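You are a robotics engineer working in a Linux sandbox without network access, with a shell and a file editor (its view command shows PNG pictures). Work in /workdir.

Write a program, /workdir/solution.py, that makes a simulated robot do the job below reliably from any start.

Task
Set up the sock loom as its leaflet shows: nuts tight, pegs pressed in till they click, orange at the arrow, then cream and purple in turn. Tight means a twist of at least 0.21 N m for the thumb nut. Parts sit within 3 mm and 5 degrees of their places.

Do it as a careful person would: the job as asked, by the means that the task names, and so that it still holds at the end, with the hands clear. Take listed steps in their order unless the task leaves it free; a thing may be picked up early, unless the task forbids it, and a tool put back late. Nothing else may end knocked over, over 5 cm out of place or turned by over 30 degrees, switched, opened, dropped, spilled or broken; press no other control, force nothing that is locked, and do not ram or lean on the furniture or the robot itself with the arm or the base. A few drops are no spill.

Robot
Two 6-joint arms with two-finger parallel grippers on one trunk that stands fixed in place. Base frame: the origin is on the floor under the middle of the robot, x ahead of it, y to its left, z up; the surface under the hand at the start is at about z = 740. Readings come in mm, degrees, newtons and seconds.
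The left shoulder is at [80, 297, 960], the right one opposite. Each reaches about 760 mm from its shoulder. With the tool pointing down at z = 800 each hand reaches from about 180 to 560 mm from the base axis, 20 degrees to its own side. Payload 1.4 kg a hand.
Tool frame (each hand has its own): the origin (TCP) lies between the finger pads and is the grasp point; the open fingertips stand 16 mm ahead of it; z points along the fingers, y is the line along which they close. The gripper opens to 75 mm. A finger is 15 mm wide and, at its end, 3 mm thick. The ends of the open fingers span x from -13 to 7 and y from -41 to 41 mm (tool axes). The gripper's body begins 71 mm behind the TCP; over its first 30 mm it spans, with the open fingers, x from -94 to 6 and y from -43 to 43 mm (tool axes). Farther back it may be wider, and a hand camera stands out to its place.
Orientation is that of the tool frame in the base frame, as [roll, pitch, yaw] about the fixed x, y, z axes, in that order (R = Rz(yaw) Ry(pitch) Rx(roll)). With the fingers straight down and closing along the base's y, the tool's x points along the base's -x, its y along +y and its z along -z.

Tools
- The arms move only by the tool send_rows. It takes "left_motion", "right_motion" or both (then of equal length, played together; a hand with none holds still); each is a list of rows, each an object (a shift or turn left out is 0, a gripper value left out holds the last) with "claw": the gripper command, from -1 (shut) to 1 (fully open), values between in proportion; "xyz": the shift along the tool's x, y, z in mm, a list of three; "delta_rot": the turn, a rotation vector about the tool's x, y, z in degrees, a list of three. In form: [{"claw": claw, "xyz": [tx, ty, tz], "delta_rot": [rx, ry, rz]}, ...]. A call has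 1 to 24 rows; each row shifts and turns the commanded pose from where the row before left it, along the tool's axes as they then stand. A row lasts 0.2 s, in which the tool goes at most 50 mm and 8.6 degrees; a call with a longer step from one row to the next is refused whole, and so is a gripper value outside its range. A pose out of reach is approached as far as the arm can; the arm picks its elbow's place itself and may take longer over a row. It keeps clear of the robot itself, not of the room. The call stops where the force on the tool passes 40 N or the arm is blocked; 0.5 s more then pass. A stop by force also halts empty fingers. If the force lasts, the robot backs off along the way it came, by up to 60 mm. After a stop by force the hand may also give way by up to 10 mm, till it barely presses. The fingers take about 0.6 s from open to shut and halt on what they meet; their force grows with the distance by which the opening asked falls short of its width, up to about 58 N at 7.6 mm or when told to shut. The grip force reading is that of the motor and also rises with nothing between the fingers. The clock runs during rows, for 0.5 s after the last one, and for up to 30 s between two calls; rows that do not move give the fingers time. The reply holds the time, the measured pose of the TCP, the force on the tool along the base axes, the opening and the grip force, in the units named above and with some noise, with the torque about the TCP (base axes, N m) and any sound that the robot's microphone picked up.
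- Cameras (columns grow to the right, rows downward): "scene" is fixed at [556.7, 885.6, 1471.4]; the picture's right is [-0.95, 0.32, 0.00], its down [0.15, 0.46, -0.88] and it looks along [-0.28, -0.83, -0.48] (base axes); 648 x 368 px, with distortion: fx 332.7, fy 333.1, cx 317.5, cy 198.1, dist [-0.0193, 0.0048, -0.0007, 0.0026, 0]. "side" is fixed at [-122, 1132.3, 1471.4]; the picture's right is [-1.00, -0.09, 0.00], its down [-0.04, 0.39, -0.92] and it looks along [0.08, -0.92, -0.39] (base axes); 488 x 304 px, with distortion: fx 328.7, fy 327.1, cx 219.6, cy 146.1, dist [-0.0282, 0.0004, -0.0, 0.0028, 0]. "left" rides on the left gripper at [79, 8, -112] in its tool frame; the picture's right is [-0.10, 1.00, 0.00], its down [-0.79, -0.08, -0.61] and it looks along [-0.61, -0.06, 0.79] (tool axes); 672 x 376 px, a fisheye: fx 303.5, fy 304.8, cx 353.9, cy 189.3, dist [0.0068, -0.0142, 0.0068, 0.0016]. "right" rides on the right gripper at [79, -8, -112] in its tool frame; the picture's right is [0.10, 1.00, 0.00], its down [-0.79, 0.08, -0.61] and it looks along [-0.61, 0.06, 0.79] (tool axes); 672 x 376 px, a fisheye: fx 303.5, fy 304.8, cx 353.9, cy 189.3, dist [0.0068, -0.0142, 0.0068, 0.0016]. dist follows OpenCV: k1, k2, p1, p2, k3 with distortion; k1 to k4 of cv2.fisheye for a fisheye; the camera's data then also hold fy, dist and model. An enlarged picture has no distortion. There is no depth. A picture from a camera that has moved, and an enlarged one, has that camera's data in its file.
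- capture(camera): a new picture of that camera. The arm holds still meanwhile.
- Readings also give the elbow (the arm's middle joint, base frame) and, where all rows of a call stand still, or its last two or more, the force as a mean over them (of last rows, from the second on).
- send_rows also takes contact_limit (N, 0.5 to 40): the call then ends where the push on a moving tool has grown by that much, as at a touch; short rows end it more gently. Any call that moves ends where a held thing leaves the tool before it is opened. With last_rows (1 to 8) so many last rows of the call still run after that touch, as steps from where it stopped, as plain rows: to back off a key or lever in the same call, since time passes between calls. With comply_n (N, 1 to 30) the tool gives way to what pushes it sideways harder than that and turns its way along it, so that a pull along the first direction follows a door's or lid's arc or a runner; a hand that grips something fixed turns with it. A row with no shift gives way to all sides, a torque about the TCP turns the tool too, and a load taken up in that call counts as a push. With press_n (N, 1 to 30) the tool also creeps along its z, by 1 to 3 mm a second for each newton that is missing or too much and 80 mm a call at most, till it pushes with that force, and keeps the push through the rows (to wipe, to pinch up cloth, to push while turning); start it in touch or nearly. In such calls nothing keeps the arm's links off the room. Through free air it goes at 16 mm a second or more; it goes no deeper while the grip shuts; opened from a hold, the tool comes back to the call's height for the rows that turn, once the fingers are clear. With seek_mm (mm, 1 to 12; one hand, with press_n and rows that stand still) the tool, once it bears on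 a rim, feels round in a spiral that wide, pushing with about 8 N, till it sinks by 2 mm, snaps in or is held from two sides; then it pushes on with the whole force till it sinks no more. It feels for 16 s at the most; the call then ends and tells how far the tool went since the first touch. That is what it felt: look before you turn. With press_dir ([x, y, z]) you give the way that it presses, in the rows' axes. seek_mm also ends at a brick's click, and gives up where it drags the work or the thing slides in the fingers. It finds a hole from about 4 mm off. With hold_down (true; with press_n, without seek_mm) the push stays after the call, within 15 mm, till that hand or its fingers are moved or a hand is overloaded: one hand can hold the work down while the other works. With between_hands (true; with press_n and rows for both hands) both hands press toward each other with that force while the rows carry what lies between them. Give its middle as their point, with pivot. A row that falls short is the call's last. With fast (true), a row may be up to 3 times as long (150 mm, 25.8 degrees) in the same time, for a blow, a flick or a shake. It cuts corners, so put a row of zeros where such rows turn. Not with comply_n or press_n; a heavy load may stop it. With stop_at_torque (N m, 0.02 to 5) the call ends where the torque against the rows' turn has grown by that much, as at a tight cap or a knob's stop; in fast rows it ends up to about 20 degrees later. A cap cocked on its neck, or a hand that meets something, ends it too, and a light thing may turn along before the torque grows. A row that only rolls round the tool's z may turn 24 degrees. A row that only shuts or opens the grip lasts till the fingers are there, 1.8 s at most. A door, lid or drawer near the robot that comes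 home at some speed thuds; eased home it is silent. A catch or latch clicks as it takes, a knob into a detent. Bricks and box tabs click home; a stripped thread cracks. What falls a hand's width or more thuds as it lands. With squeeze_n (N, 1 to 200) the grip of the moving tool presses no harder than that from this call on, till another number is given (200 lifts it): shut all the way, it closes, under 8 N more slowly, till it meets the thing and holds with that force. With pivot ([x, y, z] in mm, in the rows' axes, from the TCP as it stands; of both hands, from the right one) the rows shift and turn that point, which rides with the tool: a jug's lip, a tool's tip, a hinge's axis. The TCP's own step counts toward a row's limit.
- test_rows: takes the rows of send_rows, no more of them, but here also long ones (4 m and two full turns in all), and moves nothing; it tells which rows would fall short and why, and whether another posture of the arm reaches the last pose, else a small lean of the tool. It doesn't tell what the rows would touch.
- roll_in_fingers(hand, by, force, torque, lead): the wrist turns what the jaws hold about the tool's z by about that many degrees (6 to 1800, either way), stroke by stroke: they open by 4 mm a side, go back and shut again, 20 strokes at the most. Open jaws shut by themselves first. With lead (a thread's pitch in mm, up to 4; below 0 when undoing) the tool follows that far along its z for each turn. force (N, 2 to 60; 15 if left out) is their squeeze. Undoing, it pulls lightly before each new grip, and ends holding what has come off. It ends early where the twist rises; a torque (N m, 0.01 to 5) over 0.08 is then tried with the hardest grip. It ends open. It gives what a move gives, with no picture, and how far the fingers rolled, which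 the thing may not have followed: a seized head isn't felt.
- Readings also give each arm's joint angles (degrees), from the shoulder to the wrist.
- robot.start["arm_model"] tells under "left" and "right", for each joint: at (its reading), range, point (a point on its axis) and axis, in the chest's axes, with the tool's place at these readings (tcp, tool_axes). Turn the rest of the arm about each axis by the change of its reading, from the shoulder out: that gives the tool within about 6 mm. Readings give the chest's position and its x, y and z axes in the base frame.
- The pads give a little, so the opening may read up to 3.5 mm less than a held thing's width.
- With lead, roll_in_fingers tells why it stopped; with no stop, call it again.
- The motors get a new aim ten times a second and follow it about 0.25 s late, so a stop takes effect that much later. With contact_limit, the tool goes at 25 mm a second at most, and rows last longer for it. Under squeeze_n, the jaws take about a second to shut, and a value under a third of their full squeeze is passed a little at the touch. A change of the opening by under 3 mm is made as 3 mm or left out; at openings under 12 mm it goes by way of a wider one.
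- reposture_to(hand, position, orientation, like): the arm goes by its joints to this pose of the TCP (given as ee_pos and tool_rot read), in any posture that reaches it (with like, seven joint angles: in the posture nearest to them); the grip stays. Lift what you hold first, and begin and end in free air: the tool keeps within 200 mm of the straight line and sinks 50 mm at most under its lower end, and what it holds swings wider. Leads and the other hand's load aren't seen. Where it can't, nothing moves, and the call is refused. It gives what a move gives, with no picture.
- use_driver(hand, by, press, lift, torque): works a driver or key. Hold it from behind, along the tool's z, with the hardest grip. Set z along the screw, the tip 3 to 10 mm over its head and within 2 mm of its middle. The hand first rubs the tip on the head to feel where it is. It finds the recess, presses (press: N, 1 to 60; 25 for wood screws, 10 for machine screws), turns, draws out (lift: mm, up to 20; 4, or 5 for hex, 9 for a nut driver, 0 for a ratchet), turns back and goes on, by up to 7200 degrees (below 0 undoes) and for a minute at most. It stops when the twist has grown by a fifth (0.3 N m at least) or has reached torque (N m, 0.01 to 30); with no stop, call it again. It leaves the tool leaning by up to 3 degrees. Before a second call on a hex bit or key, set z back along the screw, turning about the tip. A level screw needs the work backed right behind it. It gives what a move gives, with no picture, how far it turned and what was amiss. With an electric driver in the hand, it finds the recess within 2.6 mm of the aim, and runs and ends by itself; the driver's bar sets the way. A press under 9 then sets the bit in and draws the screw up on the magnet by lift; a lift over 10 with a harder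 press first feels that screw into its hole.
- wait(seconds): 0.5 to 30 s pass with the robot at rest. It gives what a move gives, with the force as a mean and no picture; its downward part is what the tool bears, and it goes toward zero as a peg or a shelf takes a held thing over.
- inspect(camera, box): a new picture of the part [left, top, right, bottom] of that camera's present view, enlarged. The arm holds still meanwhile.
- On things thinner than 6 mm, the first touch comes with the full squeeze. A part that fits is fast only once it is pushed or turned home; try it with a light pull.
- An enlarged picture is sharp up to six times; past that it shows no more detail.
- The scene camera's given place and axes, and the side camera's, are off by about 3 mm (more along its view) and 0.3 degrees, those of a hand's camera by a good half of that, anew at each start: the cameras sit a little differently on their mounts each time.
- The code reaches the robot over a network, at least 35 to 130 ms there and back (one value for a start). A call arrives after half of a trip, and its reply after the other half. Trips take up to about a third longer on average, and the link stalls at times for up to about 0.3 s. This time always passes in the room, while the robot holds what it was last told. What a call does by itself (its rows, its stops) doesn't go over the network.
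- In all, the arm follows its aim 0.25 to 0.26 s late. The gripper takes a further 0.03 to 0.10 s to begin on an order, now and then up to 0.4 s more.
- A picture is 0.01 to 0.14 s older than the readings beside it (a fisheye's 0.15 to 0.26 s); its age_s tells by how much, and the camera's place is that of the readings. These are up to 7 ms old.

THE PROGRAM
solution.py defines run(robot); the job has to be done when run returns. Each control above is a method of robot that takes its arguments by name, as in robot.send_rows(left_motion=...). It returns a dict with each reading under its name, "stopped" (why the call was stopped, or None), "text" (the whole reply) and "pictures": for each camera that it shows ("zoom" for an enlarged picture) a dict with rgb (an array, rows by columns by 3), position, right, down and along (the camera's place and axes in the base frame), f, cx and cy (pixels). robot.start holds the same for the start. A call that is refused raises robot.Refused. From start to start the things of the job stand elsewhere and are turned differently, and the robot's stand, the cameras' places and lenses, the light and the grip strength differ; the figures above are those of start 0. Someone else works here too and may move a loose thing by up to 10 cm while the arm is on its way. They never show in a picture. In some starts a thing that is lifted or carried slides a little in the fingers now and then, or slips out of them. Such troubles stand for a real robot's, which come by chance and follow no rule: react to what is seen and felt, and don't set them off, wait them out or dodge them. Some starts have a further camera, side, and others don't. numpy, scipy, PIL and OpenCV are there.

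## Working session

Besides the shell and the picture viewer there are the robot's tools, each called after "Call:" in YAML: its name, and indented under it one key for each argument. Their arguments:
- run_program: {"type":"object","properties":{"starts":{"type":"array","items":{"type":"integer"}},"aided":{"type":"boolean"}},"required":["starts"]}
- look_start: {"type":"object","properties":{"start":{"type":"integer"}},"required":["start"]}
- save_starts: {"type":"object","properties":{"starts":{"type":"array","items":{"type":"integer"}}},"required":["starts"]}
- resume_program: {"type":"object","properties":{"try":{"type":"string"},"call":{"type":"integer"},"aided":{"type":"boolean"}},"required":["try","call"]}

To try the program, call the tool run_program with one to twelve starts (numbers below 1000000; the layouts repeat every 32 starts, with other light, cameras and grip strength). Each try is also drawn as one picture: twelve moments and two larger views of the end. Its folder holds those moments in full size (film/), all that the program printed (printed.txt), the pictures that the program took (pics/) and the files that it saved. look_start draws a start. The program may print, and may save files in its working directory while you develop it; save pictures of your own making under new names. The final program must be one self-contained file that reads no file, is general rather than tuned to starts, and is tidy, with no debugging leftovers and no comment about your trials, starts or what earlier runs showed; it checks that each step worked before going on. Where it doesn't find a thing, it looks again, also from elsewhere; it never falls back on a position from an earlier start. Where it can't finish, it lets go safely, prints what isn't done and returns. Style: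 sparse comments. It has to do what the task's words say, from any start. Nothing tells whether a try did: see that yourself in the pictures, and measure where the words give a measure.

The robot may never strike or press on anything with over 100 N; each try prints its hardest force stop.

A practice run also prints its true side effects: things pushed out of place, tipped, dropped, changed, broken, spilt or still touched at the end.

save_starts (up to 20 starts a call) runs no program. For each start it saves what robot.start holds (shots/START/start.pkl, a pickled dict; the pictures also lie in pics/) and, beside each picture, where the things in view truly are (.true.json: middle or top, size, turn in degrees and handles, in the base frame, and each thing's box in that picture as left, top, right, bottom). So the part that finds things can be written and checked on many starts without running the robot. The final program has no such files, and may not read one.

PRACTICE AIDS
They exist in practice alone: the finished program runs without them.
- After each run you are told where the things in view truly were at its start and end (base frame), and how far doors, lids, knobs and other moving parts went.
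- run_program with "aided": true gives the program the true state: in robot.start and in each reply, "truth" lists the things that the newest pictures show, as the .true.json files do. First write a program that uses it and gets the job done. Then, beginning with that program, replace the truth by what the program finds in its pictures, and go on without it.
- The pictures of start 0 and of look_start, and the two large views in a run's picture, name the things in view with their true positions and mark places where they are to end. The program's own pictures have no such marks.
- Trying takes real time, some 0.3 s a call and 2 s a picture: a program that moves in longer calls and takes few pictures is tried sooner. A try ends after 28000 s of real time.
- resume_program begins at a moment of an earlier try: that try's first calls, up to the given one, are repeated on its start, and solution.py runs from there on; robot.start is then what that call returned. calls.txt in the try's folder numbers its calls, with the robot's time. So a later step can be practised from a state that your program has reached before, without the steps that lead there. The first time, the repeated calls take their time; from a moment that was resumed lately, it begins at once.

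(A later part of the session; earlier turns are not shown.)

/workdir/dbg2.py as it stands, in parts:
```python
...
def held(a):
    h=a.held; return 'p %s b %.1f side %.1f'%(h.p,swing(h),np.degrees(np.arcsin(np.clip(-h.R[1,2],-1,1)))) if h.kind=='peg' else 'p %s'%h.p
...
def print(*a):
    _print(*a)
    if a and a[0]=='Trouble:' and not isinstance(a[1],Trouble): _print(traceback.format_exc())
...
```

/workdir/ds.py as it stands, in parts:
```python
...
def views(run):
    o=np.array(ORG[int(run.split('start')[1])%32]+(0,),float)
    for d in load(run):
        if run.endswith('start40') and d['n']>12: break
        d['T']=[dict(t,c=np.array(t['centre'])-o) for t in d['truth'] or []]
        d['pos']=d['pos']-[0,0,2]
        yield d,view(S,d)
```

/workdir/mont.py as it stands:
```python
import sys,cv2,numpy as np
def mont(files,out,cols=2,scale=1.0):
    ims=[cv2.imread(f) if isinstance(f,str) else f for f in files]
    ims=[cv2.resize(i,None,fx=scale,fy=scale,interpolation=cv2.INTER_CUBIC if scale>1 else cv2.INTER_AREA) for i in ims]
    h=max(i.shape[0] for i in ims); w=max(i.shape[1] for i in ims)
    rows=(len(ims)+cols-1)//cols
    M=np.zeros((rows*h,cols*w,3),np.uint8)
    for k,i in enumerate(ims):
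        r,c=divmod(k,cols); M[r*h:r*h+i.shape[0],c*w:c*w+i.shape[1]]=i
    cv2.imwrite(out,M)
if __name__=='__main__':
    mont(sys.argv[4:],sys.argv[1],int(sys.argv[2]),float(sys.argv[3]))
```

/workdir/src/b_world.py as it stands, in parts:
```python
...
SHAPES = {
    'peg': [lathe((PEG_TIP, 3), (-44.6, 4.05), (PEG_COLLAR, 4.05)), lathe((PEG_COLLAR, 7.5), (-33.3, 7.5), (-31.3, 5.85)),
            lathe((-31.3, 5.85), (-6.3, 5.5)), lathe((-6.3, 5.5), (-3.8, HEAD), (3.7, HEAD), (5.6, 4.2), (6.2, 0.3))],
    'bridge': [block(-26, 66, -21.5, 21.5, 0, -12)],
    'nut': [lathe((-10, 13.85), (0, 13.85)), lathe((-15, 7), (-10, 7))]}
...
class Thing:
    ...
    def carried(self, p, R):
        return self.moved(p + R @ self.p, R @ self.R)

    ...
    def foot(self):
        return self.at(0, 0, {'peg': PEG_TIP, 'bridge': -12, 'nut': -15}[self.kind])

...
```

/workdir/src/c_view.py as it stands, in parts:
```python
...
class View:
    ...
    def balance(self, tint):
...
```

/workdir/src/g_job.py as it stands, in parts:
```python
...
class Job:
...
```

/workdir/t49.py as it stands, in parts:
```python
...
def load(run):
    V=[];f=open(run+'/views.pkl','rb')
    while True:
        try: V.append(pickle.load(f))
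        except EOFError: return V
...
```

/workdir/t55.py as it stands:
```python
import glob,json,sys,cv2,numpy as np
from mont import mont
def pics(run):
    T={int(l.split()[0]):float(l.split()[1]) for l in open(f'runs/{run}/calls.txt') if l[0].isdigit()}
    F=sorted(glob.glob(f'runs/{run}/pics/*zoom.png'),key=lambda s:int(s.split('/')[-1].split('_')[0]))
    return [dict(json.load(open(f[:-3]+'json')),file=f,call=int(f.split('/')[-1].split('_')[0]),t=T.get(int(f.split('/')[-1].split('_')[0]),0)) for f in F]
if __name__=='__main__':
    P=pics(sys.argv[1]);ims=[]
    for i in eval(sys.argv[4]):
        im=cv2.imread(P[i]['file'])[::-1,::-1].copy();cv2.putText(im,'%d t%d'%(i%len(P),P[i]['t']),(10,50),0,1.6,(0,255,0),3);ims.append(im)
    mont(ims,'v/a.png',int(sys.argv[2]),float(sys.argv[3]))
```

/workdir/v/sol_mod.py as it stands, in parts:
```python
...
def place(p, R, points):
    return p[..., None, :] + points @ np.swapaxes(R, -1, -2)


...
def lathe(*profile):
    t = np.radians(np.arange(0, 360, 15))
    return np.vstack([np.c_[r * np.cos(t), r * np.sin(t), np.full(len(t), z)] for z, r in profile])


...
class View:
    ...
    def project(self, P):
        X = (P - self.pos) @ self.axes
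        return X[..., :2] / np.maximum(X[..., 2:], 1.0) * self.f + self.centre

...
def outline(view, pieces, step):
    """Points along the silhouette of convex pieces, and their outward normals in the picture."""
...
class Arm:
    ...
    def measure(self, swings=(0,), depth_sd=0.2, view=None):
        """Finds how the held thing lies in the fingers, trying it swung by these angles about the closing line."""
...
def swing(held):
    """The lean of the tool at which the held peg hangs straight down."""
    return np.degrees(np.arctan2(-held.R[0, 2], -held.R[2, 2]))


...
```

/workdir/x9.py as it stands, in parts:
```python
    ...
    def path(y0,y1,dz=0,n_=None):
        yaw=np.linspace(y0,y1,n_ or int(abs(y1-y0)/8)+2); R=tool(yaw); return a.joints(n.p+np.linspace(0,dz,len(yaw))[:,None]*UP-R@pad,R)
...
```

```bash
cd /workdir && cat src/c_view.py; sed -n 1,27p src/b_world.py; sed -n 1,118p src/d_find.py; sed -n 186,216p runs/048_start4113/calls.txt | tr '\n' ';'
```

```text
# ---------------------------------------------------------------- pictures

MAT_HUE = np.array([-0.1, 0.05])
CONTRAST = np.array([[0.33, 1.5, 0.6], [0.33, 0, -1.2], [0.33, -1.5, 0.6]], np.float32)


def sample(image, uv):
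    flat = np.asarray(uv, np.float32).reshape(-1, 2)
    padded = np.pad(flat, ((0, -len(flat) % 512 + 512), (0, 0))).reshape(-1, 512, 2)
    out = cv2.remap(image, padded, None, cv2.INTER_LINEAR, borderMode=cv2.BORDER_REPLICATE)
    return out.reshape((-1,) + image.shape[2:])[:len(flat)].reshape(np.shape(uv)[:-1] + image.shape[2:])


def ramp(value, zero, one):
    return np.clip((value - zero) / (one - zero), 0, 1)


class View:
    def __init__(self, picture, mount, opening):
        self.rgb = cv2.GaussianBlur(picture['rgb'].astype(np.float32), (0, 0), 0.8)
        self.f, self.centre = picture['f'], np.array([picture['cx'], picture['cy']])
        self.pos, self.axes = mount
        free = np.zeros(self.rgb.shape[:2], np.uint8)
        free[3:-3, 3:-3] = 1
        pieces = [(finger(z) + [0, opening / 2, 0]) * [1, s, 1] for z in ((16, 0, -12), (-12, -33, -60)) for s in (1, -1)]
        for piece in pieces + [block(-97, 8, -62, 62, -60, -100)]:
            cv2.fillConvexPoly(free, cv2.convexHull(self.project(piece).astype(np.int32)), 0)
        self.free = cv2.erode(free, np.ones((int(self.f / 45) | 1,) * 2, np.uint8)).astype(np.float32)

    def hues(self):
        logs = np.log(self.rgb + 8)
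        return logs[..., ::2] - logs[..., 1:2]

    def cast(self):
        """The camera's colour cast, in a list that is empty unless the mat shows it plainly."""
        P = np.stack(grid(range(-195, 135, 8), range(-400, 400, 8), [MAT_Z]), -1)
        seen = sample(self.hues(), self.project(P[self.sees(P) & (floor_at(P) == MAT_Z)])) - MAT_HUE
        alike = seen[np.abs(seen - np.median(seen, 0)).max(1) < 0.08] if len(seen) > 200 else []
        return [np.median(alike, 0)] if len(alike) > len(seen) / 2 else []

    def balance(self, tint):
        red, blue = np.moveaxis((self.hues() - tint).astype(np.float32), -1, 0)
        warm, glare = red - blue, ramp(self.rgb[..., 0], 225, 250) * (0.25 + 0.35 * ramp(blue, -0.4, -0.55))
        self.like = {
            'purple': ramp(red + blue, 0.1, 0.45) * ramp(blue, 0, 0.12), 'orange': ramp(red + glare, 0.4, 0.6) * ramp(blue, -0.3, -0.5),
            'cream': ramp(warm, -0.08, 0.03) * ramp(warm, 0.5, 0.35) * ramp(red + blue, 0.1, 0),
            'brass': np.maximum(ramp(blue, -0.5, -0.8) * ramp(red, 0.55, 0.4), ramp(self.rgb[..., :2].min(2), 225, 245)),
            'brown': ramp(red, 0.02, 0.12) * ramp(red + blue, -0.1, -0.03) * ramp(blue, 0.15, 0.03) * ramp(red, 0.7, 0.55)}

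    def slopes(self):
        return np.hypot(*np.gradient(np.log(self.rgb + 14).mean(2)))

    def scale(self, P):
        return self.f / max((P - self.pos) @ self.axes[:, 2], 30.0)

    def project(self, P):
        X = (P - self.pos) @ self.axes
        return X[..., :2] / np.maximum(X[..., 2:], 1.0) * self.f + self.centre

    def sees(self, P):
        return sample(self.free, self.project(P)) > 0.99

    def on_plane(self, uv, z):
        d = (np.asarray(uv, float) - self.centre) / self.f
        ray = np.concatenate([d, np.ones(d.shape[:-1] + (1,))], -1) @ self.axes.T
        return self.pos + ray * ((z - self.pos[2]) / np.minimum(ray[..., 2:], -1e-3))


def pixel_jacobian(f, pos, axes, P, pivot):
    """Pixels of P, and how they move as P shifts and turns about pivot."""
    X = (P - pos) @ axes
    depth = np.maximum(X[:, 2], 30.0)
    uv = X[:, :2] / depth[:, None]
    D = np.zeros((len(P), 2, 3))
    D[:, 0, 0] = D[:, 1, 1] = 1
    D[:, :, 2] = -uv
    D = D * (f / depth)[:, None, None] @ axes.T
    return uv * f, np.concatenate([D, np.cross((P - pivot)[:, None], D)], 2)


def dark_spots(view):
    red = view.rgb[..., 0]
    size = int(np.clip(15 * view.f / max(view.pos[2] - RAIL_Z, 90), 15, 121)) | 1
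    ground = cv2.morphologyEx(red, cv2.MORPH_CLOSE, np.ones((size, size), np.uint8))
    t = np.radians(np.arange(0, 360, 15))
    spots = []
    for level in (0.62, 0.75):
        for contour in cv2.findContours((red < level * ground).astype(np.uint8), cv2.RETR_LIST, cv2.CHAIN_APPROX_NONE)[0]:
            area = cv2.contourArea(contour)
            if not 15 < area < size * size or len(contour) < 8:
                continue
            (x, y), (a, b), turn = cv2.fitEllipse(contour)
            known = any(np.hypot(x - s[0], y - s[1]) < a / 2 for s in spots)
            if known or abs(area / (np.pi * a * b / 4 + 1e-9) - 1) > 0.08 or a < 0.33 * b:
                continue
            pad = 3 + 0.08 * a
            ring = np.c_[(a / 2 + pad) * np.cos(t), (b / 2 + pad) * np.sin(t)] @ rot('z', turn)[:2, :2].T + [x, y]
            rim = sample(view.rgb, ring)
            inside = ring.min() > 0 and np.all(ring.max(0) < np.array(red.shape[::-1]) - 1)
            if inside and np.all(rim[:, 0] > 0.9 * rim[:, 2]) and rim[:, 0].min() > 0.55 * np.median(rim[:, 0]):
                spots.append((x, y, b))
    return np.array(spots).reshape(-1, 3)


def hole_misfit(view, seen, holes):
    """How the holes' pixels move with the camera, and how far off they are, both in units of their noise."""
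    uv, J = pixel_jacobian(view.f, view.pos, view.axes, holes, view.pos)
    return -J.reshape(-1, 6) / 0.3, (seen - view.centre - uv).ravel() / 0.3


def edge_misfit(view, cov, reach):
    """The same for the top edges of the bright wood and the dark mat, where they are foreseen well enough."""
    P, out = EDGES[:, :3], EDGES[:, 3:]
    sight = unit(view.pos - P)
    useful = view.sees(P) & (sight[:, 2] > 0.45) & ((P[:, 2] > MAT_Z) | ((sight * out).sum(1) < -0.05))
    P, out = P[useful], out[useful]
    J = pixel_jacobian(view.f, view.pos, view.axes, P, view.pos)[1]
    normals = unit(apply(J[..., :3], np.cross(UP, out)))[:, ::-1] * [1, -1]
    scale = (normals * apply(J[..., :3], out)).sum(1)
    J = -np.einsum('ij,ijk->ik', normals, J) / scale[:, None]
    t = np.arange(-reach - 0.4, reach + 0.41, 0.1)
    light = sample(view.rgb[..., 0], view.project(P[:, None] + t[:, None] * out[:, None])) + 14
    drop = (light[:, :-8] - light[:, 8:]) / light.max(1, keepdims=True) * np.where(P[:, 2:] > MAT_Z, 1, -1)
    k = drop.argmax(1)
    good = (drop.max(1) > 0.05 * np.abs(scale).clip(1, 3)) & (k > 0) & (k < drop.shape[1] - 1) & ((J @ cov * J).sum(1) < 2.5 ** 2)
    noise = np.hypot(0.5, 0.8 / scale)
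    return (J / noise[:, None])[good], (t[k + 4] / noise)[good]


def match_holes(view, cov, spots):
    """Pairs dark spots with the kit's holes, growing each guess as far as one camera pose explains it."""
    info = np.linalg.inv(cov)

    def predict(d, P):
        pos = view.pos + d[:3]
        uv, J = pixel_jacobian(view.f, pos, expm(d[3:]) @ view.axes, P, pos)
        return uv + view.centre, -J

    def fit(pairs, d, steps):
        seen, holes = np.array(pairs).T
        for _ in range(steps):
            uv, J = predict(d, HOLES[holes])
            J, r = J.reshape(-1, 6) / 0.3, (spots[seen, :2] - uv).ravel() / 0.3
            post = np.linalg.inv(info + J.T @ J)
            step = post @ (J.T @ r - info @ d)
            step /= max(1.0, norm(step[3:]) / 0.2)
            d = d + step
        return d, post, np.sum((r - J @ step) ** 2) + d @ info @ d

    def distances(d, post):
        uv, J = predict(d, HOLES)
        S = J @ post @ J.transpose(0, 2, 1)
        S = S + np.eye(2) * (0.6 + 0.05 * np.sqrt(S[:, 0, 0] + S[:, 1, 1]))[:, None, None] ** 2
        r = spots[:, None, :2] - uv
        m = np.einsum('ijk,jkl,ijl->ij', r, np.linalg.inv(S), r)
        m[:, (HOLES - view.pos - d[:3]) @ view.axes[:, 2] < 40] = np.inf
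        return m, np.log(np.linalg.det(S))

    first = distances(np.zeros(6), cov)[0]
    guesses = []
    for i in np.argsort(1e3 * (first.min(1) > 16) - spots[:, 2])[::max(1, len(spots) // 5)]:
        for j in np.nonzero(first[i] < 16)[0]:
            if any((i, j) in pairs for _, pairs in guesses):
                continue
            pairs, d = [(i, j)], np.zeros(6)
            while True:
                d, post, misfit = fit(pairs, d, 3 if len(pairs) < 3 else 1)
                m, spread = distances(d, post)
                m[[a for a, _ in pairs]] = m[:, [b for _, b in pairs]] = np.inf
                if misfit > 60 + 8 * len(pairs) or m.min() > 14:
                    break
                pairs.append(np.unravel_index(np.where(m <= 14, m + spread, np.inf).argmin(), m.shape))
            d, post, misfit = fit(pairs, d, 3)
            guesses.append((9 * len(pairs) - misfit / 2 + np.linalg.slogdet(post @ info)[1] / 2, pairs))
    guesses.sort(key=lambda g: -g[0])
    if not guesses or any(score > guesses[0][0] - 5 and not set(pairs) & set(guesses[0][1]) for score, pairs in guesses[1:]):
        return 0.0, []
    return guesses[0]


# ---------------------------------------------------------------- the kit and the hand

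TABLE_Z, MAT_Z, PLATE_Z, RACK_Z, RAIL_Z, STUD_Z = 740.0, 751.0, 759.0, 763.0, 771.0, 785.0


def mirrored(x0, x1, y0, y1, top):
    return [(x0, x1, y0, y1, top), (x0, x1, -y1, -y0, top)]


MAT = (-198.7, 138.9, -409, 409, MAT_Z)
RACKS = mirrored(-165.4, 113.4, 255, 340, RACK_Z)
RAILS = [(-50, -22, -140, 140, RAIL_Z), (22, 50, -140, 140, RAIL_Z)]
PLATES = mirrored(-50, 50, 140, 205, PLATE_Z) + mirrored(-22, 22, 107, 140, PLATE_Z)
BRACKETS = mirrored(-58, -30, 186, 213, PLATE_Z) + mirrored(30, 58, 186, 213, PLATE_Z)
GROUND = np.array([(-240, 500, -900, 450, TABLE_Z), MAT] + RACKS + RAILS + PLATES + BRACKETS, float)
YARN_BOX = np.array([(172, 500, -445, -130, 820)], float)
TRUNK = np.array([(-100, 160, -420, 420, 850)], float)  # the robot's plate, in the base frame
STUDS = np.array([(0, 173, STUD_Z), (0, -173, STUD_Z)])
RAIL_HOLES = np.array([(x, y, RAIL_Z) for x in (-33, 33) for y in range(90, -91, -30)])
RACK_HOLES = np.array([(x + 68 * k, s * y, RACK_Z) for s in (1, -1) for x, y in ((-145, 275), (-111, 320)) for k in range(4)])
HOLES = np.vstack([RAIL_HOLES, RACK_HOLES])


def lathe(*profile):
    t = np.radians(np.arange(0, 360, 15))
    return np.vstack([np.c_[r * np.cos(t), r * np.sin(t), np.full(len(t), z)] for z, r in profile])

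# ---------------------------------------------------------------- finding things

PEG_COLOURS = ('orange', 'purple', 'cream')
LEAST = {'orange': 0.42, 'purple': 0.42, 'cream': 0.6, 'brass': 0.55, 'brown': 0.5}
FAINT = 0.33  # enough to keep something that was once plainly seen


class Backdrop:
    """The yarn box, and the leaflet, which leans back from where the table's warm colour ends."""

    def __init__(self):
        self.feet, self.foot, self.slant = np.zeros((0, 2)), 155.0, 0.0

    def note(self, view):
        P = np.stack(np.meshgrid(np.arange(140, 231), np.arange(-10, 311, 20), TABLE_Z), -1)[:, :, 0]
        rgb = sample(view.rgb, view.project(P)) + 8
        warm = np.lib.stride_tricks.sliding_window_view(np.log(rgb[..., 0] / rgb[..., 2]), 17, 1)
        shown = np.minimum.accumulate(view.sees(P) & (unit(view.pos - P)[..., 2] > 0.7), 1)
        fades = (warm[..., :6].min(2) - warm[..., -6:].max(2) > 0.1) & shown[:, 16:]
        self.feet = np.vstack([self.feet, P[np.arange(len(P)), fades.argmax(1) + 9][fades.any(1), :2]])
        if len(self.feet) > 10:
            slants = np.linspace(-0.1, 0.1, 21)
            feet = self.feet[:, 0] - np.outer(slants, self.feet[:, 1])
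            middle = np.median(feet, 1)
            k = np.minimum(np.abs(feet - middle[:, None]), 5).sum(1).argmin()
            self.foot, self.slant = middle[k], slants[k]

    def gap(self, P):
        x, y, z = np.moveaxis(P, -1, 0)
        leaflet = 0.91 * (self.foot + self.slant * y - x) + 0.41 * (z - TABLE_Z)
        return np.minimum(box_gap(P, YARN_BOX), np.maximum(leaflet, -120 - y))


def outline(view, pieces, step):
    """Points along the silhouette of convex pieces, and their outward normals in the picture."""
    hulls = []
    for P in pieces:
        uv = view.project(P)
        order = cv2.convexHull(uv.astype(np.float32), returnPoints=False)[:, 0]
        side = np.roll(uv[order], -1, 0) - uv[order]
        length = norm(side, axis=1) + 1e-9
        hulls.append((P[order], uv[order], side[:, ::-1] * [1, -1] / length[:, None], length))
    points, normals = [], []
    for P, _, out, length in hulls:
        ends = np.cumsum(length)
        along = np.arange(step / 2, min(ends[-1], 4000), step)
        k = np.searchsorted(ends, along)
        Q = P[k] + (np.roll(P, -1, 0) - P)[k] * (1 - (ends[k] - along) / length[k])[:, None]
        beside = view.project(Q) + 1.5 * out[k]
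        bare = np.all([(beside @ n.T - (uv * n).sum(1)).max(1) > 0 for _, uv, n, _ in hulls], 0)
        points.append(Q[bare])
        normals.append(out[k][bare])
    return np.vstack(points), np.vstack(normals)


def find_edges(view, P, normals, reach, colour):
    """Along each normal: the offset of the likeliest edge of something of this colour, its strength and its sidedness."""
    t = np.arange(-int(reach) - 3, int(reach) + 4)
    uv = view.project(P)[:, None] + normals[:, None] * t[:, None]
    S, like = sample(view.rgb, uv) + 14, sample(view.like[colour], uv)
    slope = norm((S[:, 2:] - S[:, :-2]) / S.mean(1, keepdims=True) @ CONTRAST, axis=2)
    before, here, after = slope[:, 1:-3], slope[:, 2:-2], slope[:, 3:-1]
    inside, outside = like[:, :-6], like[:, 6:]
    merit = here / (here + 0.1) * (here >= before) * (here > after) * (0.3 + inside) * (1.3 - 0.8 * outside)
    pick = np.arange(len(P)), (merit * np.exp(-0.5 * (t[3:-3] / reach) ** 2)).argmax(1)
    bulge = np.maximum(2 * here[pick] - before[pick] - after[pick], 1e-6)
    offset = t[3:-3][pick[1]] + np.clip(0.5 * (after[pick] - before[pick]) / bulge, -0.5, 0.5)
    return offset, ramp(here[pick], 0.015, 0.08) * (merit[pick] > 0), (inside - outside)[pick]


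def trace(view, thing, shifts, turns, reaches):
    """Moves the thing's silhouette onto the picture's edges; the score is the share of it that finds them."""
    scale = view.scale(thing.middle())
    spread = np.zeros((6, 6))
    spread[:3, :3], spread[3:, 3:] = shifts, np.radians(turns)
    found, x = thing.moved(thing.p, thing.R), np.zeros(6)
    found.score = 0.0
    for reach in reaches:
        P, normals = outline(view, [place(found.p, found.R, s) for s in SHAPES[thing.kind]], max(1.5, 1.2 * scale))
        seen = view.sees(P)
        found.seen = seen.mean() if len(P) else 0.0
        if found.seen < 0.4:
            return found
        P, normals, reach = P[seen], normals[seen], max(2.0, reach * scale)
        offset, strength, _ = find_edges(view, P, normals, reach, thing.colour)
        J = np.einsum('ij,ijk->ik', normals, pixel_jacobian(view.f, view.pos, view.axes, P, found.p)[1]) @ spread
        step, noise = np.zeros(6), max(0.7, 0.3 * scale)
        for width in (reach, reach / 2, reach / 3, reach / 4):
            weight = strength / (1 + ((offset - J @ step) / max(width, noise)) ** 2) ** 2 / (1.5 * noise) ** 2
            step = np.linalg.solve(J.T * weight @ J + np.eye(6), J.T * weight @ offset - x)
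        x = x + step
        found.p, found.R = thing.p + (spread @ x)[:3], expm((spread @ x)[3:]) @ thing.R
    found.score = np.mean(strength * np.exp(-0.5 * ((offset - J @ step) / noise) ** 2))
    return found


def coloured(view, thing):
    core = thing.beads()[:, :3]
    core = core[view.sees(core)]
    return ramp(sample(view.like[thing.colour], view.project(core)).mean(), 0.15, 0.6) if len(core) else 0.0


def fit(view, thing, shift_sd, turn_sd, reaches=(5, 3, 2, 1.2, 0.8)):
    found = trace(view, thing, np.diag(shift_sd), np.diag(turn_sd), reaches)
    found.score *= coloured(view, found)
    return found


def peg_frame(towards_ball):
    z = unit(towards_ball)
    x = unit(np.cross([0.36, 0.48, 0.8], z))
    return np.array([x, np.cross(z, x), z]).T


def on_floor(view, uv, height):
    for z in (RAIL_Z, RACK_Z, PLATE_Z, MAT_Z, TABLE_Z):
        P = view.on_plane(uv, z + height)
        if floor_at(P) >= z:
186 325.2 s inspect;187 329.1 s send_rows;188 329.2 s inspect;189 333.6 s send_rows;190 333.7 s inspect;191 338.3 s reposture_to;192 339.5 s send_rows;193 344.9 s send_rows;194 346.4 s send_rows;195 346.5 s inspect;196 350.9 s send_rows;197 352.1 s send_rows;198 353.2 s send_rows;199 355.8 s send_rows;200 357.0 s send_rows;201 359.2 s send_rows;202 361.1 s send_rows;203 362.9 s send_rows;204 364.1 s send_rows;205 364.2 s inspect;206 367.0 s send_rows;207 367.1 s inspect;208 367.2 s inspect;209 368.5 s send_rows;210 370.4 s send_rows;211 371.6 s send_rows;212 372.8 s send_rows;213 374.0 s send_rows;214 375.6 s send_rows;215 378.3 s send_rows;216 379.5 s send_rows;
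```

```bash
cd /workdir && cp solution.py v/sol_mod.py && time python3 t56.py 048_start4113 49 >/dev/null && cat > t63.py <<'E'
import sys,pickle,cv2,numpy as np
sys.path.insert(0,'v');import sol_mod as S
from t55 import pics
from mont import mont
run=sys.argv[1];P=pics(run);f=open(f'runs/{run}/views.pkl','rb');V={}
while True:
    try: d=pickle.load(f);V[d['n']]=d
    except EOFError: break
ims=[]
for n in eval(sys.argv[2]):
    d=V.get(n) or V[n-1];p=dict(P[n]);im=cv2.imread(p['file']);p['rgb']=im[...,::-1]
    v=S.View(p,d['mount'],d['opening']);v.pos,v.axes=d['pos'],d['axes']
    print(n,d['holes'],np.sqrt(np.diag(d['cov']))[:3].round(1),d['tool'][0].round(1),d['tool'][1][:,2].round(2),d['tool'][1][:,1].round(2))
    im=im.copy()
    for X in list(S.HOLES)+[s+q for s in S.STUDS for q in S.lathe((0,3))]:
        u=v.project(X);cv2.circle(im,(int(u[0]),int(u[1])),2,(0,255,0),-1)
    ims.append(im[::-1,::-1].copy())
mont(ims,'v/a.png',3,0.9)
E
python3 t63.py 048_start4113 "[38,39,40,46,47,48]"; sed -n 216,228p runs/048_start4113/calls.txt | tr '\n' ';'
```

```text
38 5 [0.2 0.2 0.2] [  -0.  -186.2  826.6] [-0.04  0.09 -1.  ] [-0.98 -0.19  0.02]
39 5 [0.2 0.2 0.2] [  -0.  -186.2  826.6] [-0.04  0.09 -1.  ] [-0.98 -0.19  0.02]
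40 7 [0.3 0.2 0.3] [   0.  -173.6  822. ] [ 0.  0. -1.] [-0.84 -0.54 -0.  ]
46 4 [0.2 0.3 0.2] [ 2.000e-01 -1.787e+02  8.211e+02] [-0.02  0.08 -1.  ] [ 0.98  0.2  -0.  ]
47 4 [0.2 0.3 0.2] [ 2.000e-01 -1.787e+02  8.211e+02] [-0.02  0.08 -1.  ] [ 0.98  0.2  -0.  ]
48 8 [0.2 0.2 0.3] [-7.000e-01 -1.748e+02  8.214e+02] [-0.  0. -1.] [-0.84 -0.54  0.  ]
216 379.5 s send_rows;217 380.7 s send_rows;218 381.8 s send_rows;219 384.2 s send_rows;220 385.4 s send_rows;221 390.9 s send_rows;222 393.0 s send_rows;223 393.1 s inspect;224 396.1 s send_rows;225 397.3 s send_rows;226 399.2 s send_rows;227 402.8 s send_rows;228 406.2 s send_rows;real	0m4.:00s
user	0m4.685s
sys	0m0.356s
```

View /workdir/v/a.png

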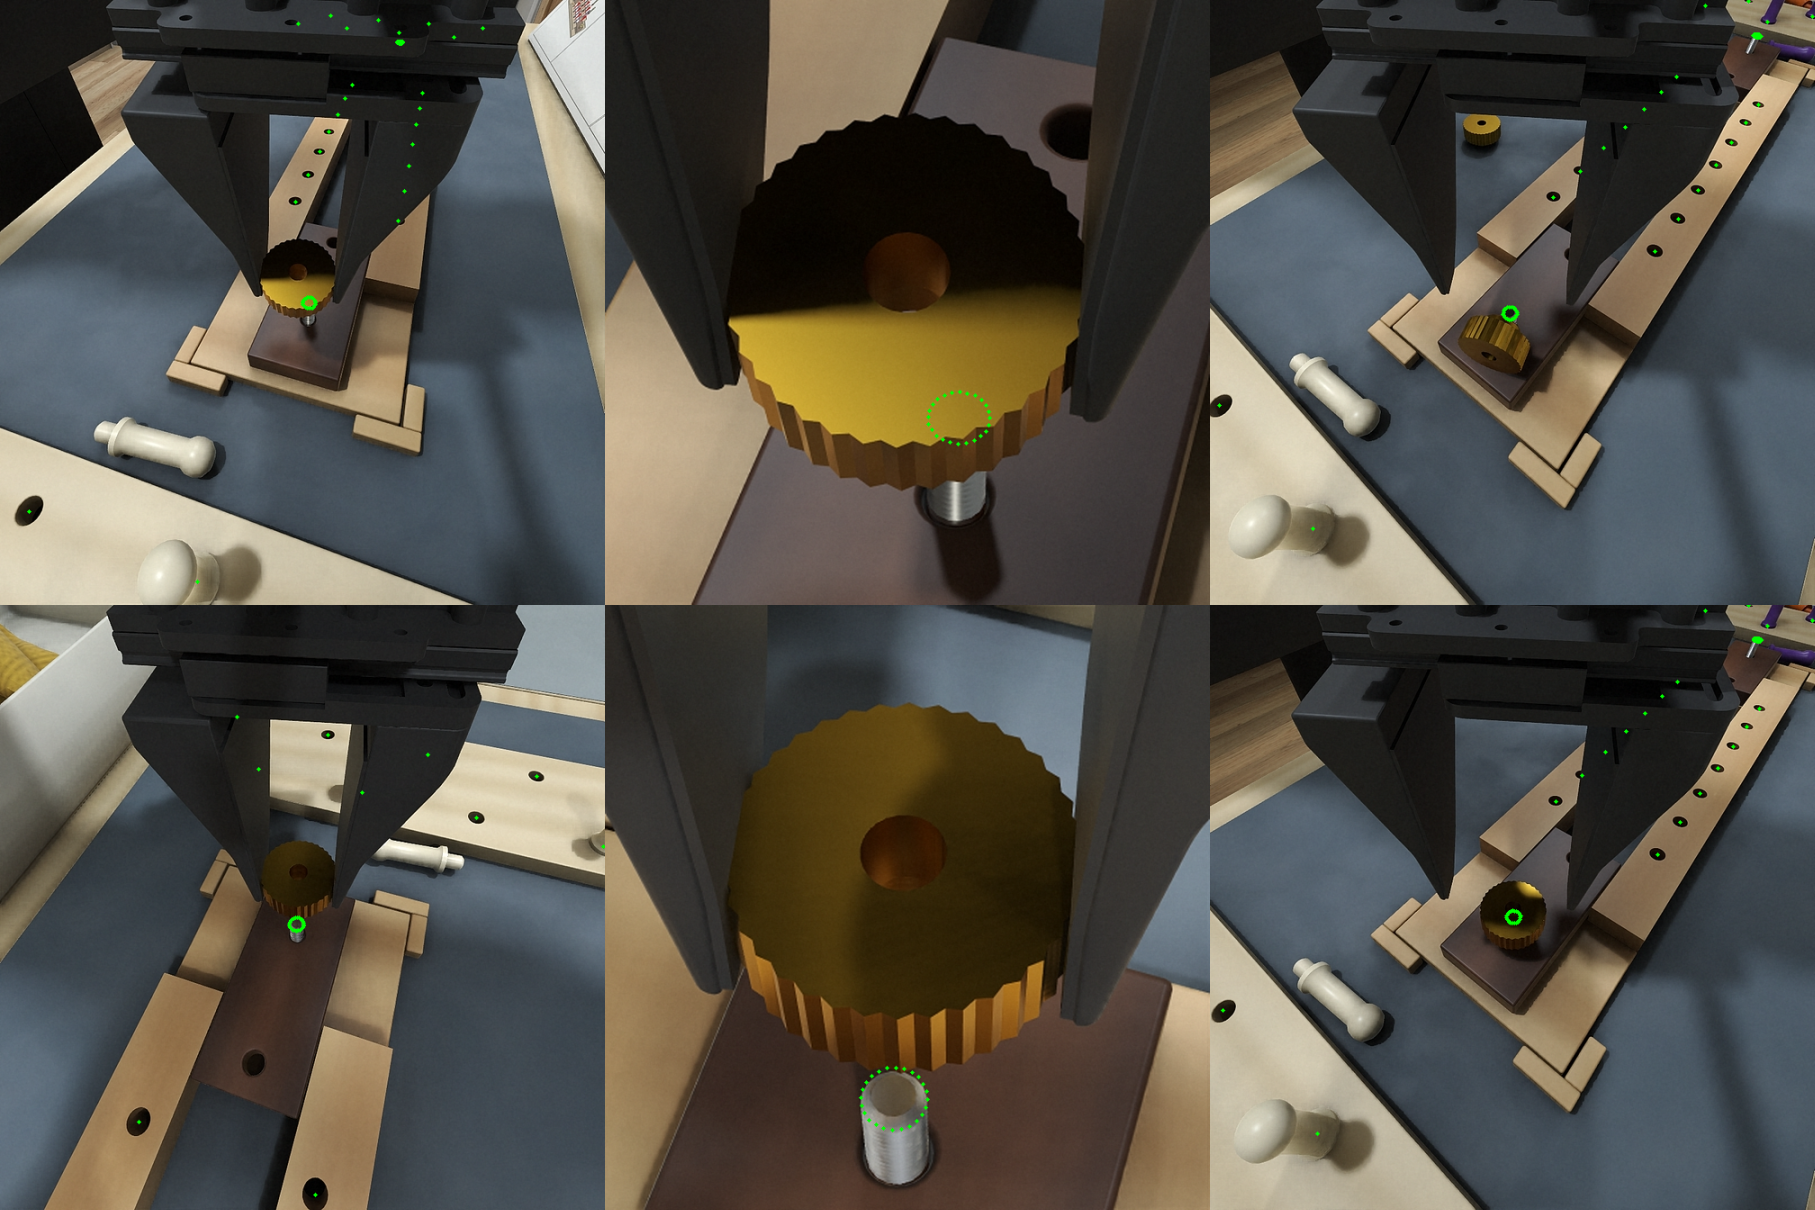

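```bash
cd /workdir && cat > t64.py <<'E'
import sys,pickle,cv2,numpy as np,glob,types
sys.path.insert(0,'v');import sol_mod as S
from t55 import pics
from mont import mont
run=sys.argv[1];P=pics(run);f=open(f'runs/{run}/views.pkl','rb');V={}
while True:
    try: d=pickle.load(f);V[d['n']]=d
    except EOFError: break
start=pickle.load(open(sorted(glob.glob('shots/*/start.pkl'))[0],'rb'))
job=S.Job(types.SimpleNamespace(start=start))
ims=[]
for n in eval(sys.argv[2]):
    d=V[n-1];p=dict(P[n]);im=cv2.imread(p['file']);p['rgb']=im[...,::-1]
    arm=next(a for a in job.arms if a.hand==d['hand']);job.arm=arm;arm.mount=d['mount'];tp,tR=d['tool'];arm.pose=lambda q=None:(tp,tR)
    v=S.View(p,d['mount'],26.5);v.pos,v.axes=d['pos'],d['axes'];v.balance(d['tint']);arm.zoom=lambda *a:v
    for dx,dz in ((0,0),(1.5,0),(-1.5,0),(0,1.5),(0,-1.5)):
        arm.held=S.Thing('nut','brass',[-.5+dx,0,4.5+dz],tR.T)
        s1=arm.measure(depth_sd=2.0);h1=arm.held
        s2=arm.measure((-14,0,14),2.0) if s1<0.85 else 0
        print(n,dx,dz,'%.2f'%s1,h1.p.round(1),'%.0f'%S.swing(h1),'| %.2f'%s2,arm.held.p.round(1),'%.0f'%S.swing(arm.held),arm.held.foot().round(1))
        if dx==dz==0:
            im=im.copy();t=arm.held.carried(tp,tR)
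            for u in v.project(S.outline(v,[S.place(t.p,t.R,s) for s in S.SHAPES['nut']],8)[0]): cv2.circle(im,(int(u[0]),int(u[1])),2,(0,255,0),-1)
            ims.append(im[::-1,::-1].copy())
mont(ims,'v/a.png',4,0.7)
E
python3 t64.py 048_start4113 "[37,39,45,47]"; python3 -c "
from t55 import pics
P=pics('048_start4113')
print([(i,P[i]['call'],round(P[i]['f'])) for i in range(30,50)])"; python3 t55.py 048_start4113 4 0.7 "list(range(31,38))" && cp v/a.png v/b.png;  python3 t64.py 048_start4113 "[37,39,45,47]" >/dev/null
```

```text
[(30, 135, 762), (31, 156, 421), (32, 171, 421), (33, 174, 421), (34, 176, 421), (35, 181, 421), (36, 195, 1990), (37, 196, 1979), (38, 198, 421), (39, 199, 1992), (40, 212, 421), (41, 221, 421), (42, 223, 421), (43, 225, 421), (44, 231, 421), (45, 242, 1990), (46, 244, 421), (47, 245, 1990), (48, 261, 421), (49, 384, 421)]Traceback (most recent call last):
  File "/workdir/t64.py", line 13, in <module>
    d=V[n-1];p=dict(P[n]);im=cv2.imread(p['file']);p['rgb']=im[...,::-1]
      ~^^^^^
KeyError: 36
Traceback (most recent call last):
  File "/workdir/t64.py", line 13, in <module>
    d=V[n-1];p=dict(P[n]);im=cv2.imread(p['file']);p['rgb']=im[...,::-1]
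      ~^^^^^
KeyError: 36
```

View /workdir/v/a.png

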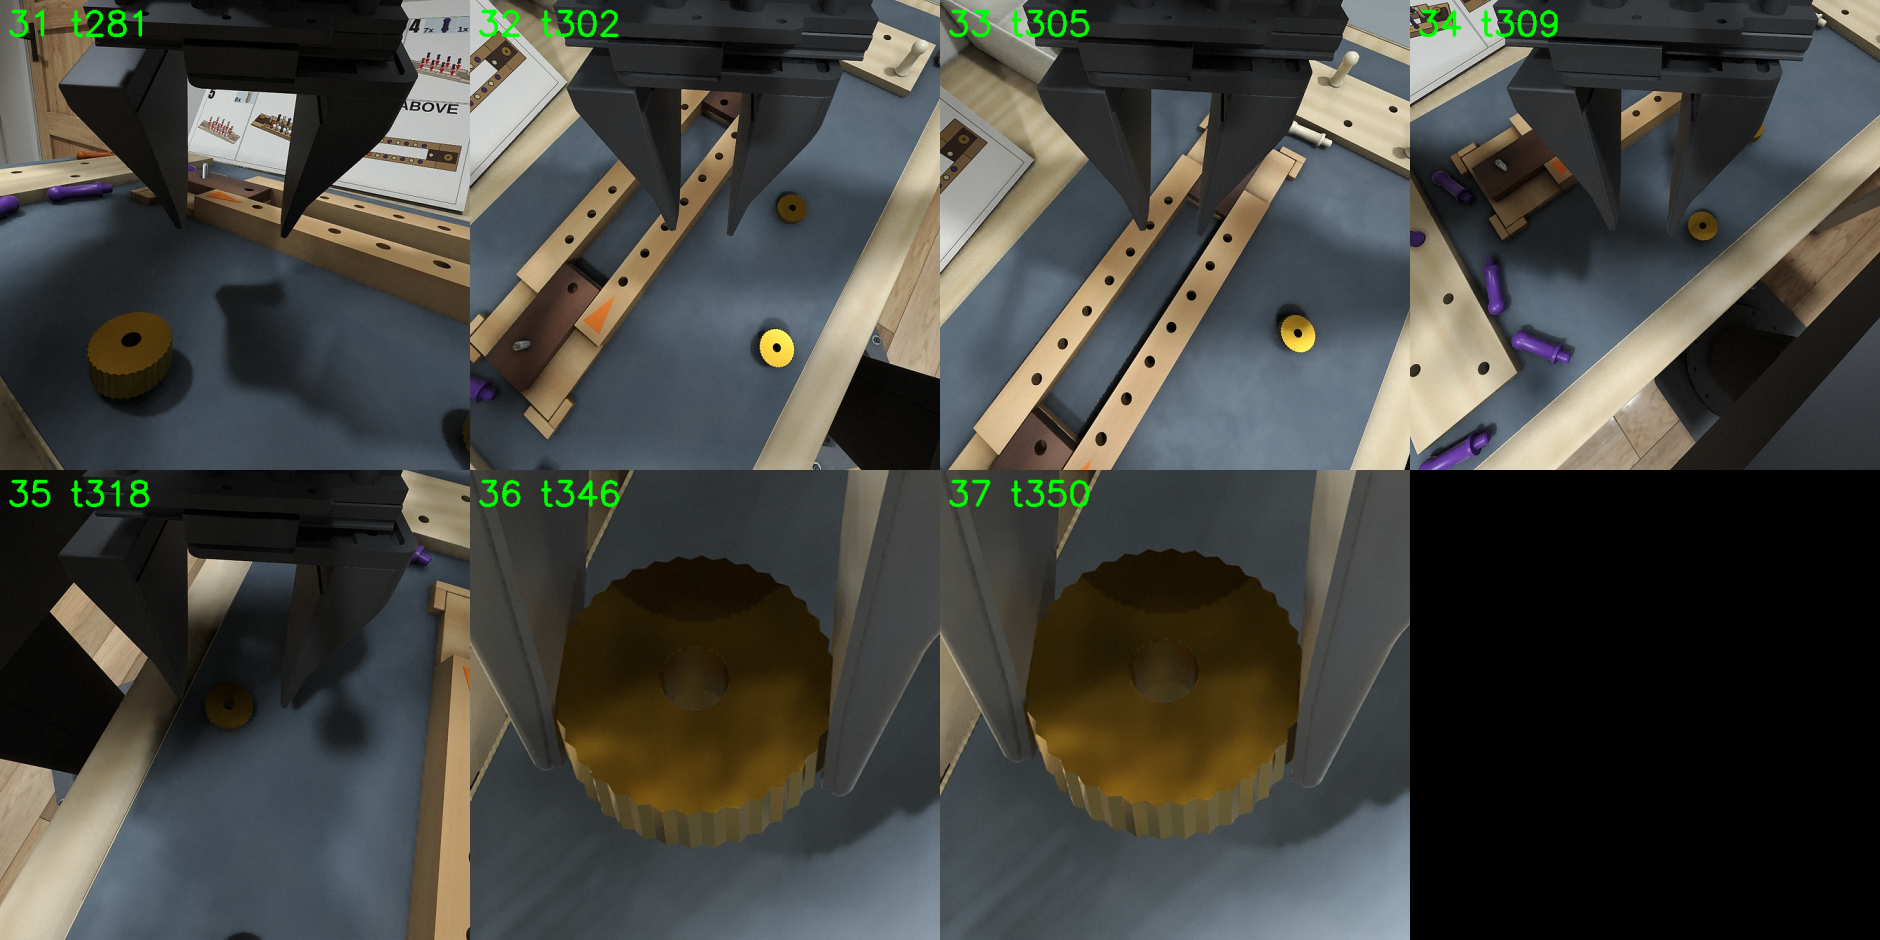

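View /workdir/v/b.png

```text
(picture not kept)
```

```bash
cd /workdir && sed -i 's/d=V\[n-1\];/d=V[max(k for k in V if k<n)];/' t64.py && time python3 t64.py 048_start4113 "[36,39,45,47]"
```

```text
36 0 0 0.66 [-0.5  0.   4.5] -12 | 0.78 [-7.3  0.9 10.5] 5 [-6.1  1.6 25.5]
36 1.5 0 0.57 [1.  0.  4.5] -12 | 0.75 [-5.8  1.   7.5] 8 [-3.7  1.8 22.3]
36 -1.5 0 0.37 [-2.   0.   4.5] -12 | 0.83 [-7.7  0.9 11. ] 4 [-6.7  1.6 26. ]
36 0 1.5 0.55 [-0.5  0.   6. ] -12 | 0.78 [-6.7  0.8  9.3] 6 [-5.1  1.5 24.2]
36 0 -1.5 0.43 [-0.5  0.   3. ] -12 | 0.77 [-5.5  1.   6.8] 9 [-3.2  1.8 21.6]
39 0 0 0.86 [0.5 0.2 2.5] -1 | 0.00 [0.5 0.2 2.5] -1 [ 0.1  0.1 17.5]
39 1.5 0 0.85 [0.7 0.2 2.2] -1 | 0.00 [0.7 0.2 2.2] -1 [ 0.4  0.  17.2]
39 -1.5 0 0.82 [0.3 0.3 2.8] -1 | 0.91 [0.4 0.2 3.3] -5 [-0.9  0.1 18.3]
39 0 1.5 0.76 [0.2 0.3 2.8] -0 | 0.94 [1.3 0.2 3.3] -13 [-2.   0.1 17.9]
39 0 -1.5 0.84 [0.8 0.2 1.8] -0 | 0.87 [1.6 0.1 3.1] -13 [-1.9 -0.  17.7]
45 0 0 0.94 [-1.4 -0.8  3.4] -5 | 0.00 [-1.4 -0.8  3.4] -5 [-2.6  1.3 18.2]
45 1.5 0 0.85 [-1.2 -0.9  3.1] -4 | 0.00 [-1.2 -0.9  3.1] -4 [-2.3  1.2 17.9]
45 -1.5 0 0.94 [-1.5 -0.8  3.5] -5 | 0.00 [-1.5 -0.8  3.5] -5 [-2.7  1.3 18.3]
45 0 1.5 0.94 [-1.5 -0.8  3.7] -5 | 0.00 [-1.5 -0.8  3.7] -5 [-2.8  1.3 18.5]
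45 0 -1.5 0.85 [-1.2 -0.9  3. ] -3 | 0.88 [-1.7 -0.8  4. ] -6 [-3.2  1.3 18.8]
47 0 0 0.95 [-1.3  0.1  3.4] -6 | 0.00 [-1.3  0.1  3.4] -6 [-2.7  0.2 18.3]
47 1.5 0 0.89 [-1.1  0.1  3.2] -6 | 0.00 [-1.1  0.1  3.2] -6 [-2.6  0.1 18.1]
47 -1.5 0 0.96 [-1.5  0.1  3.6] -5 | 0.00 [-1.5  0.1  3.6] -5 [-2.9  0.2 18.5]
47 0 1.5 0.94 [-1.6  0.1  3.9] -6 | 0.00 [-1.6  0.1  3.9] -6 [-3.1  0.2 18.8]
47 0 -1.5 0.89 [-1.1  0.1  2.9] -4 | 0.00 [-1.1  0.1  2.9] -4 [-2.2  0.1 17.9]
real	0m0.977s
user	0m1.142s
sys	0m0.044s
```

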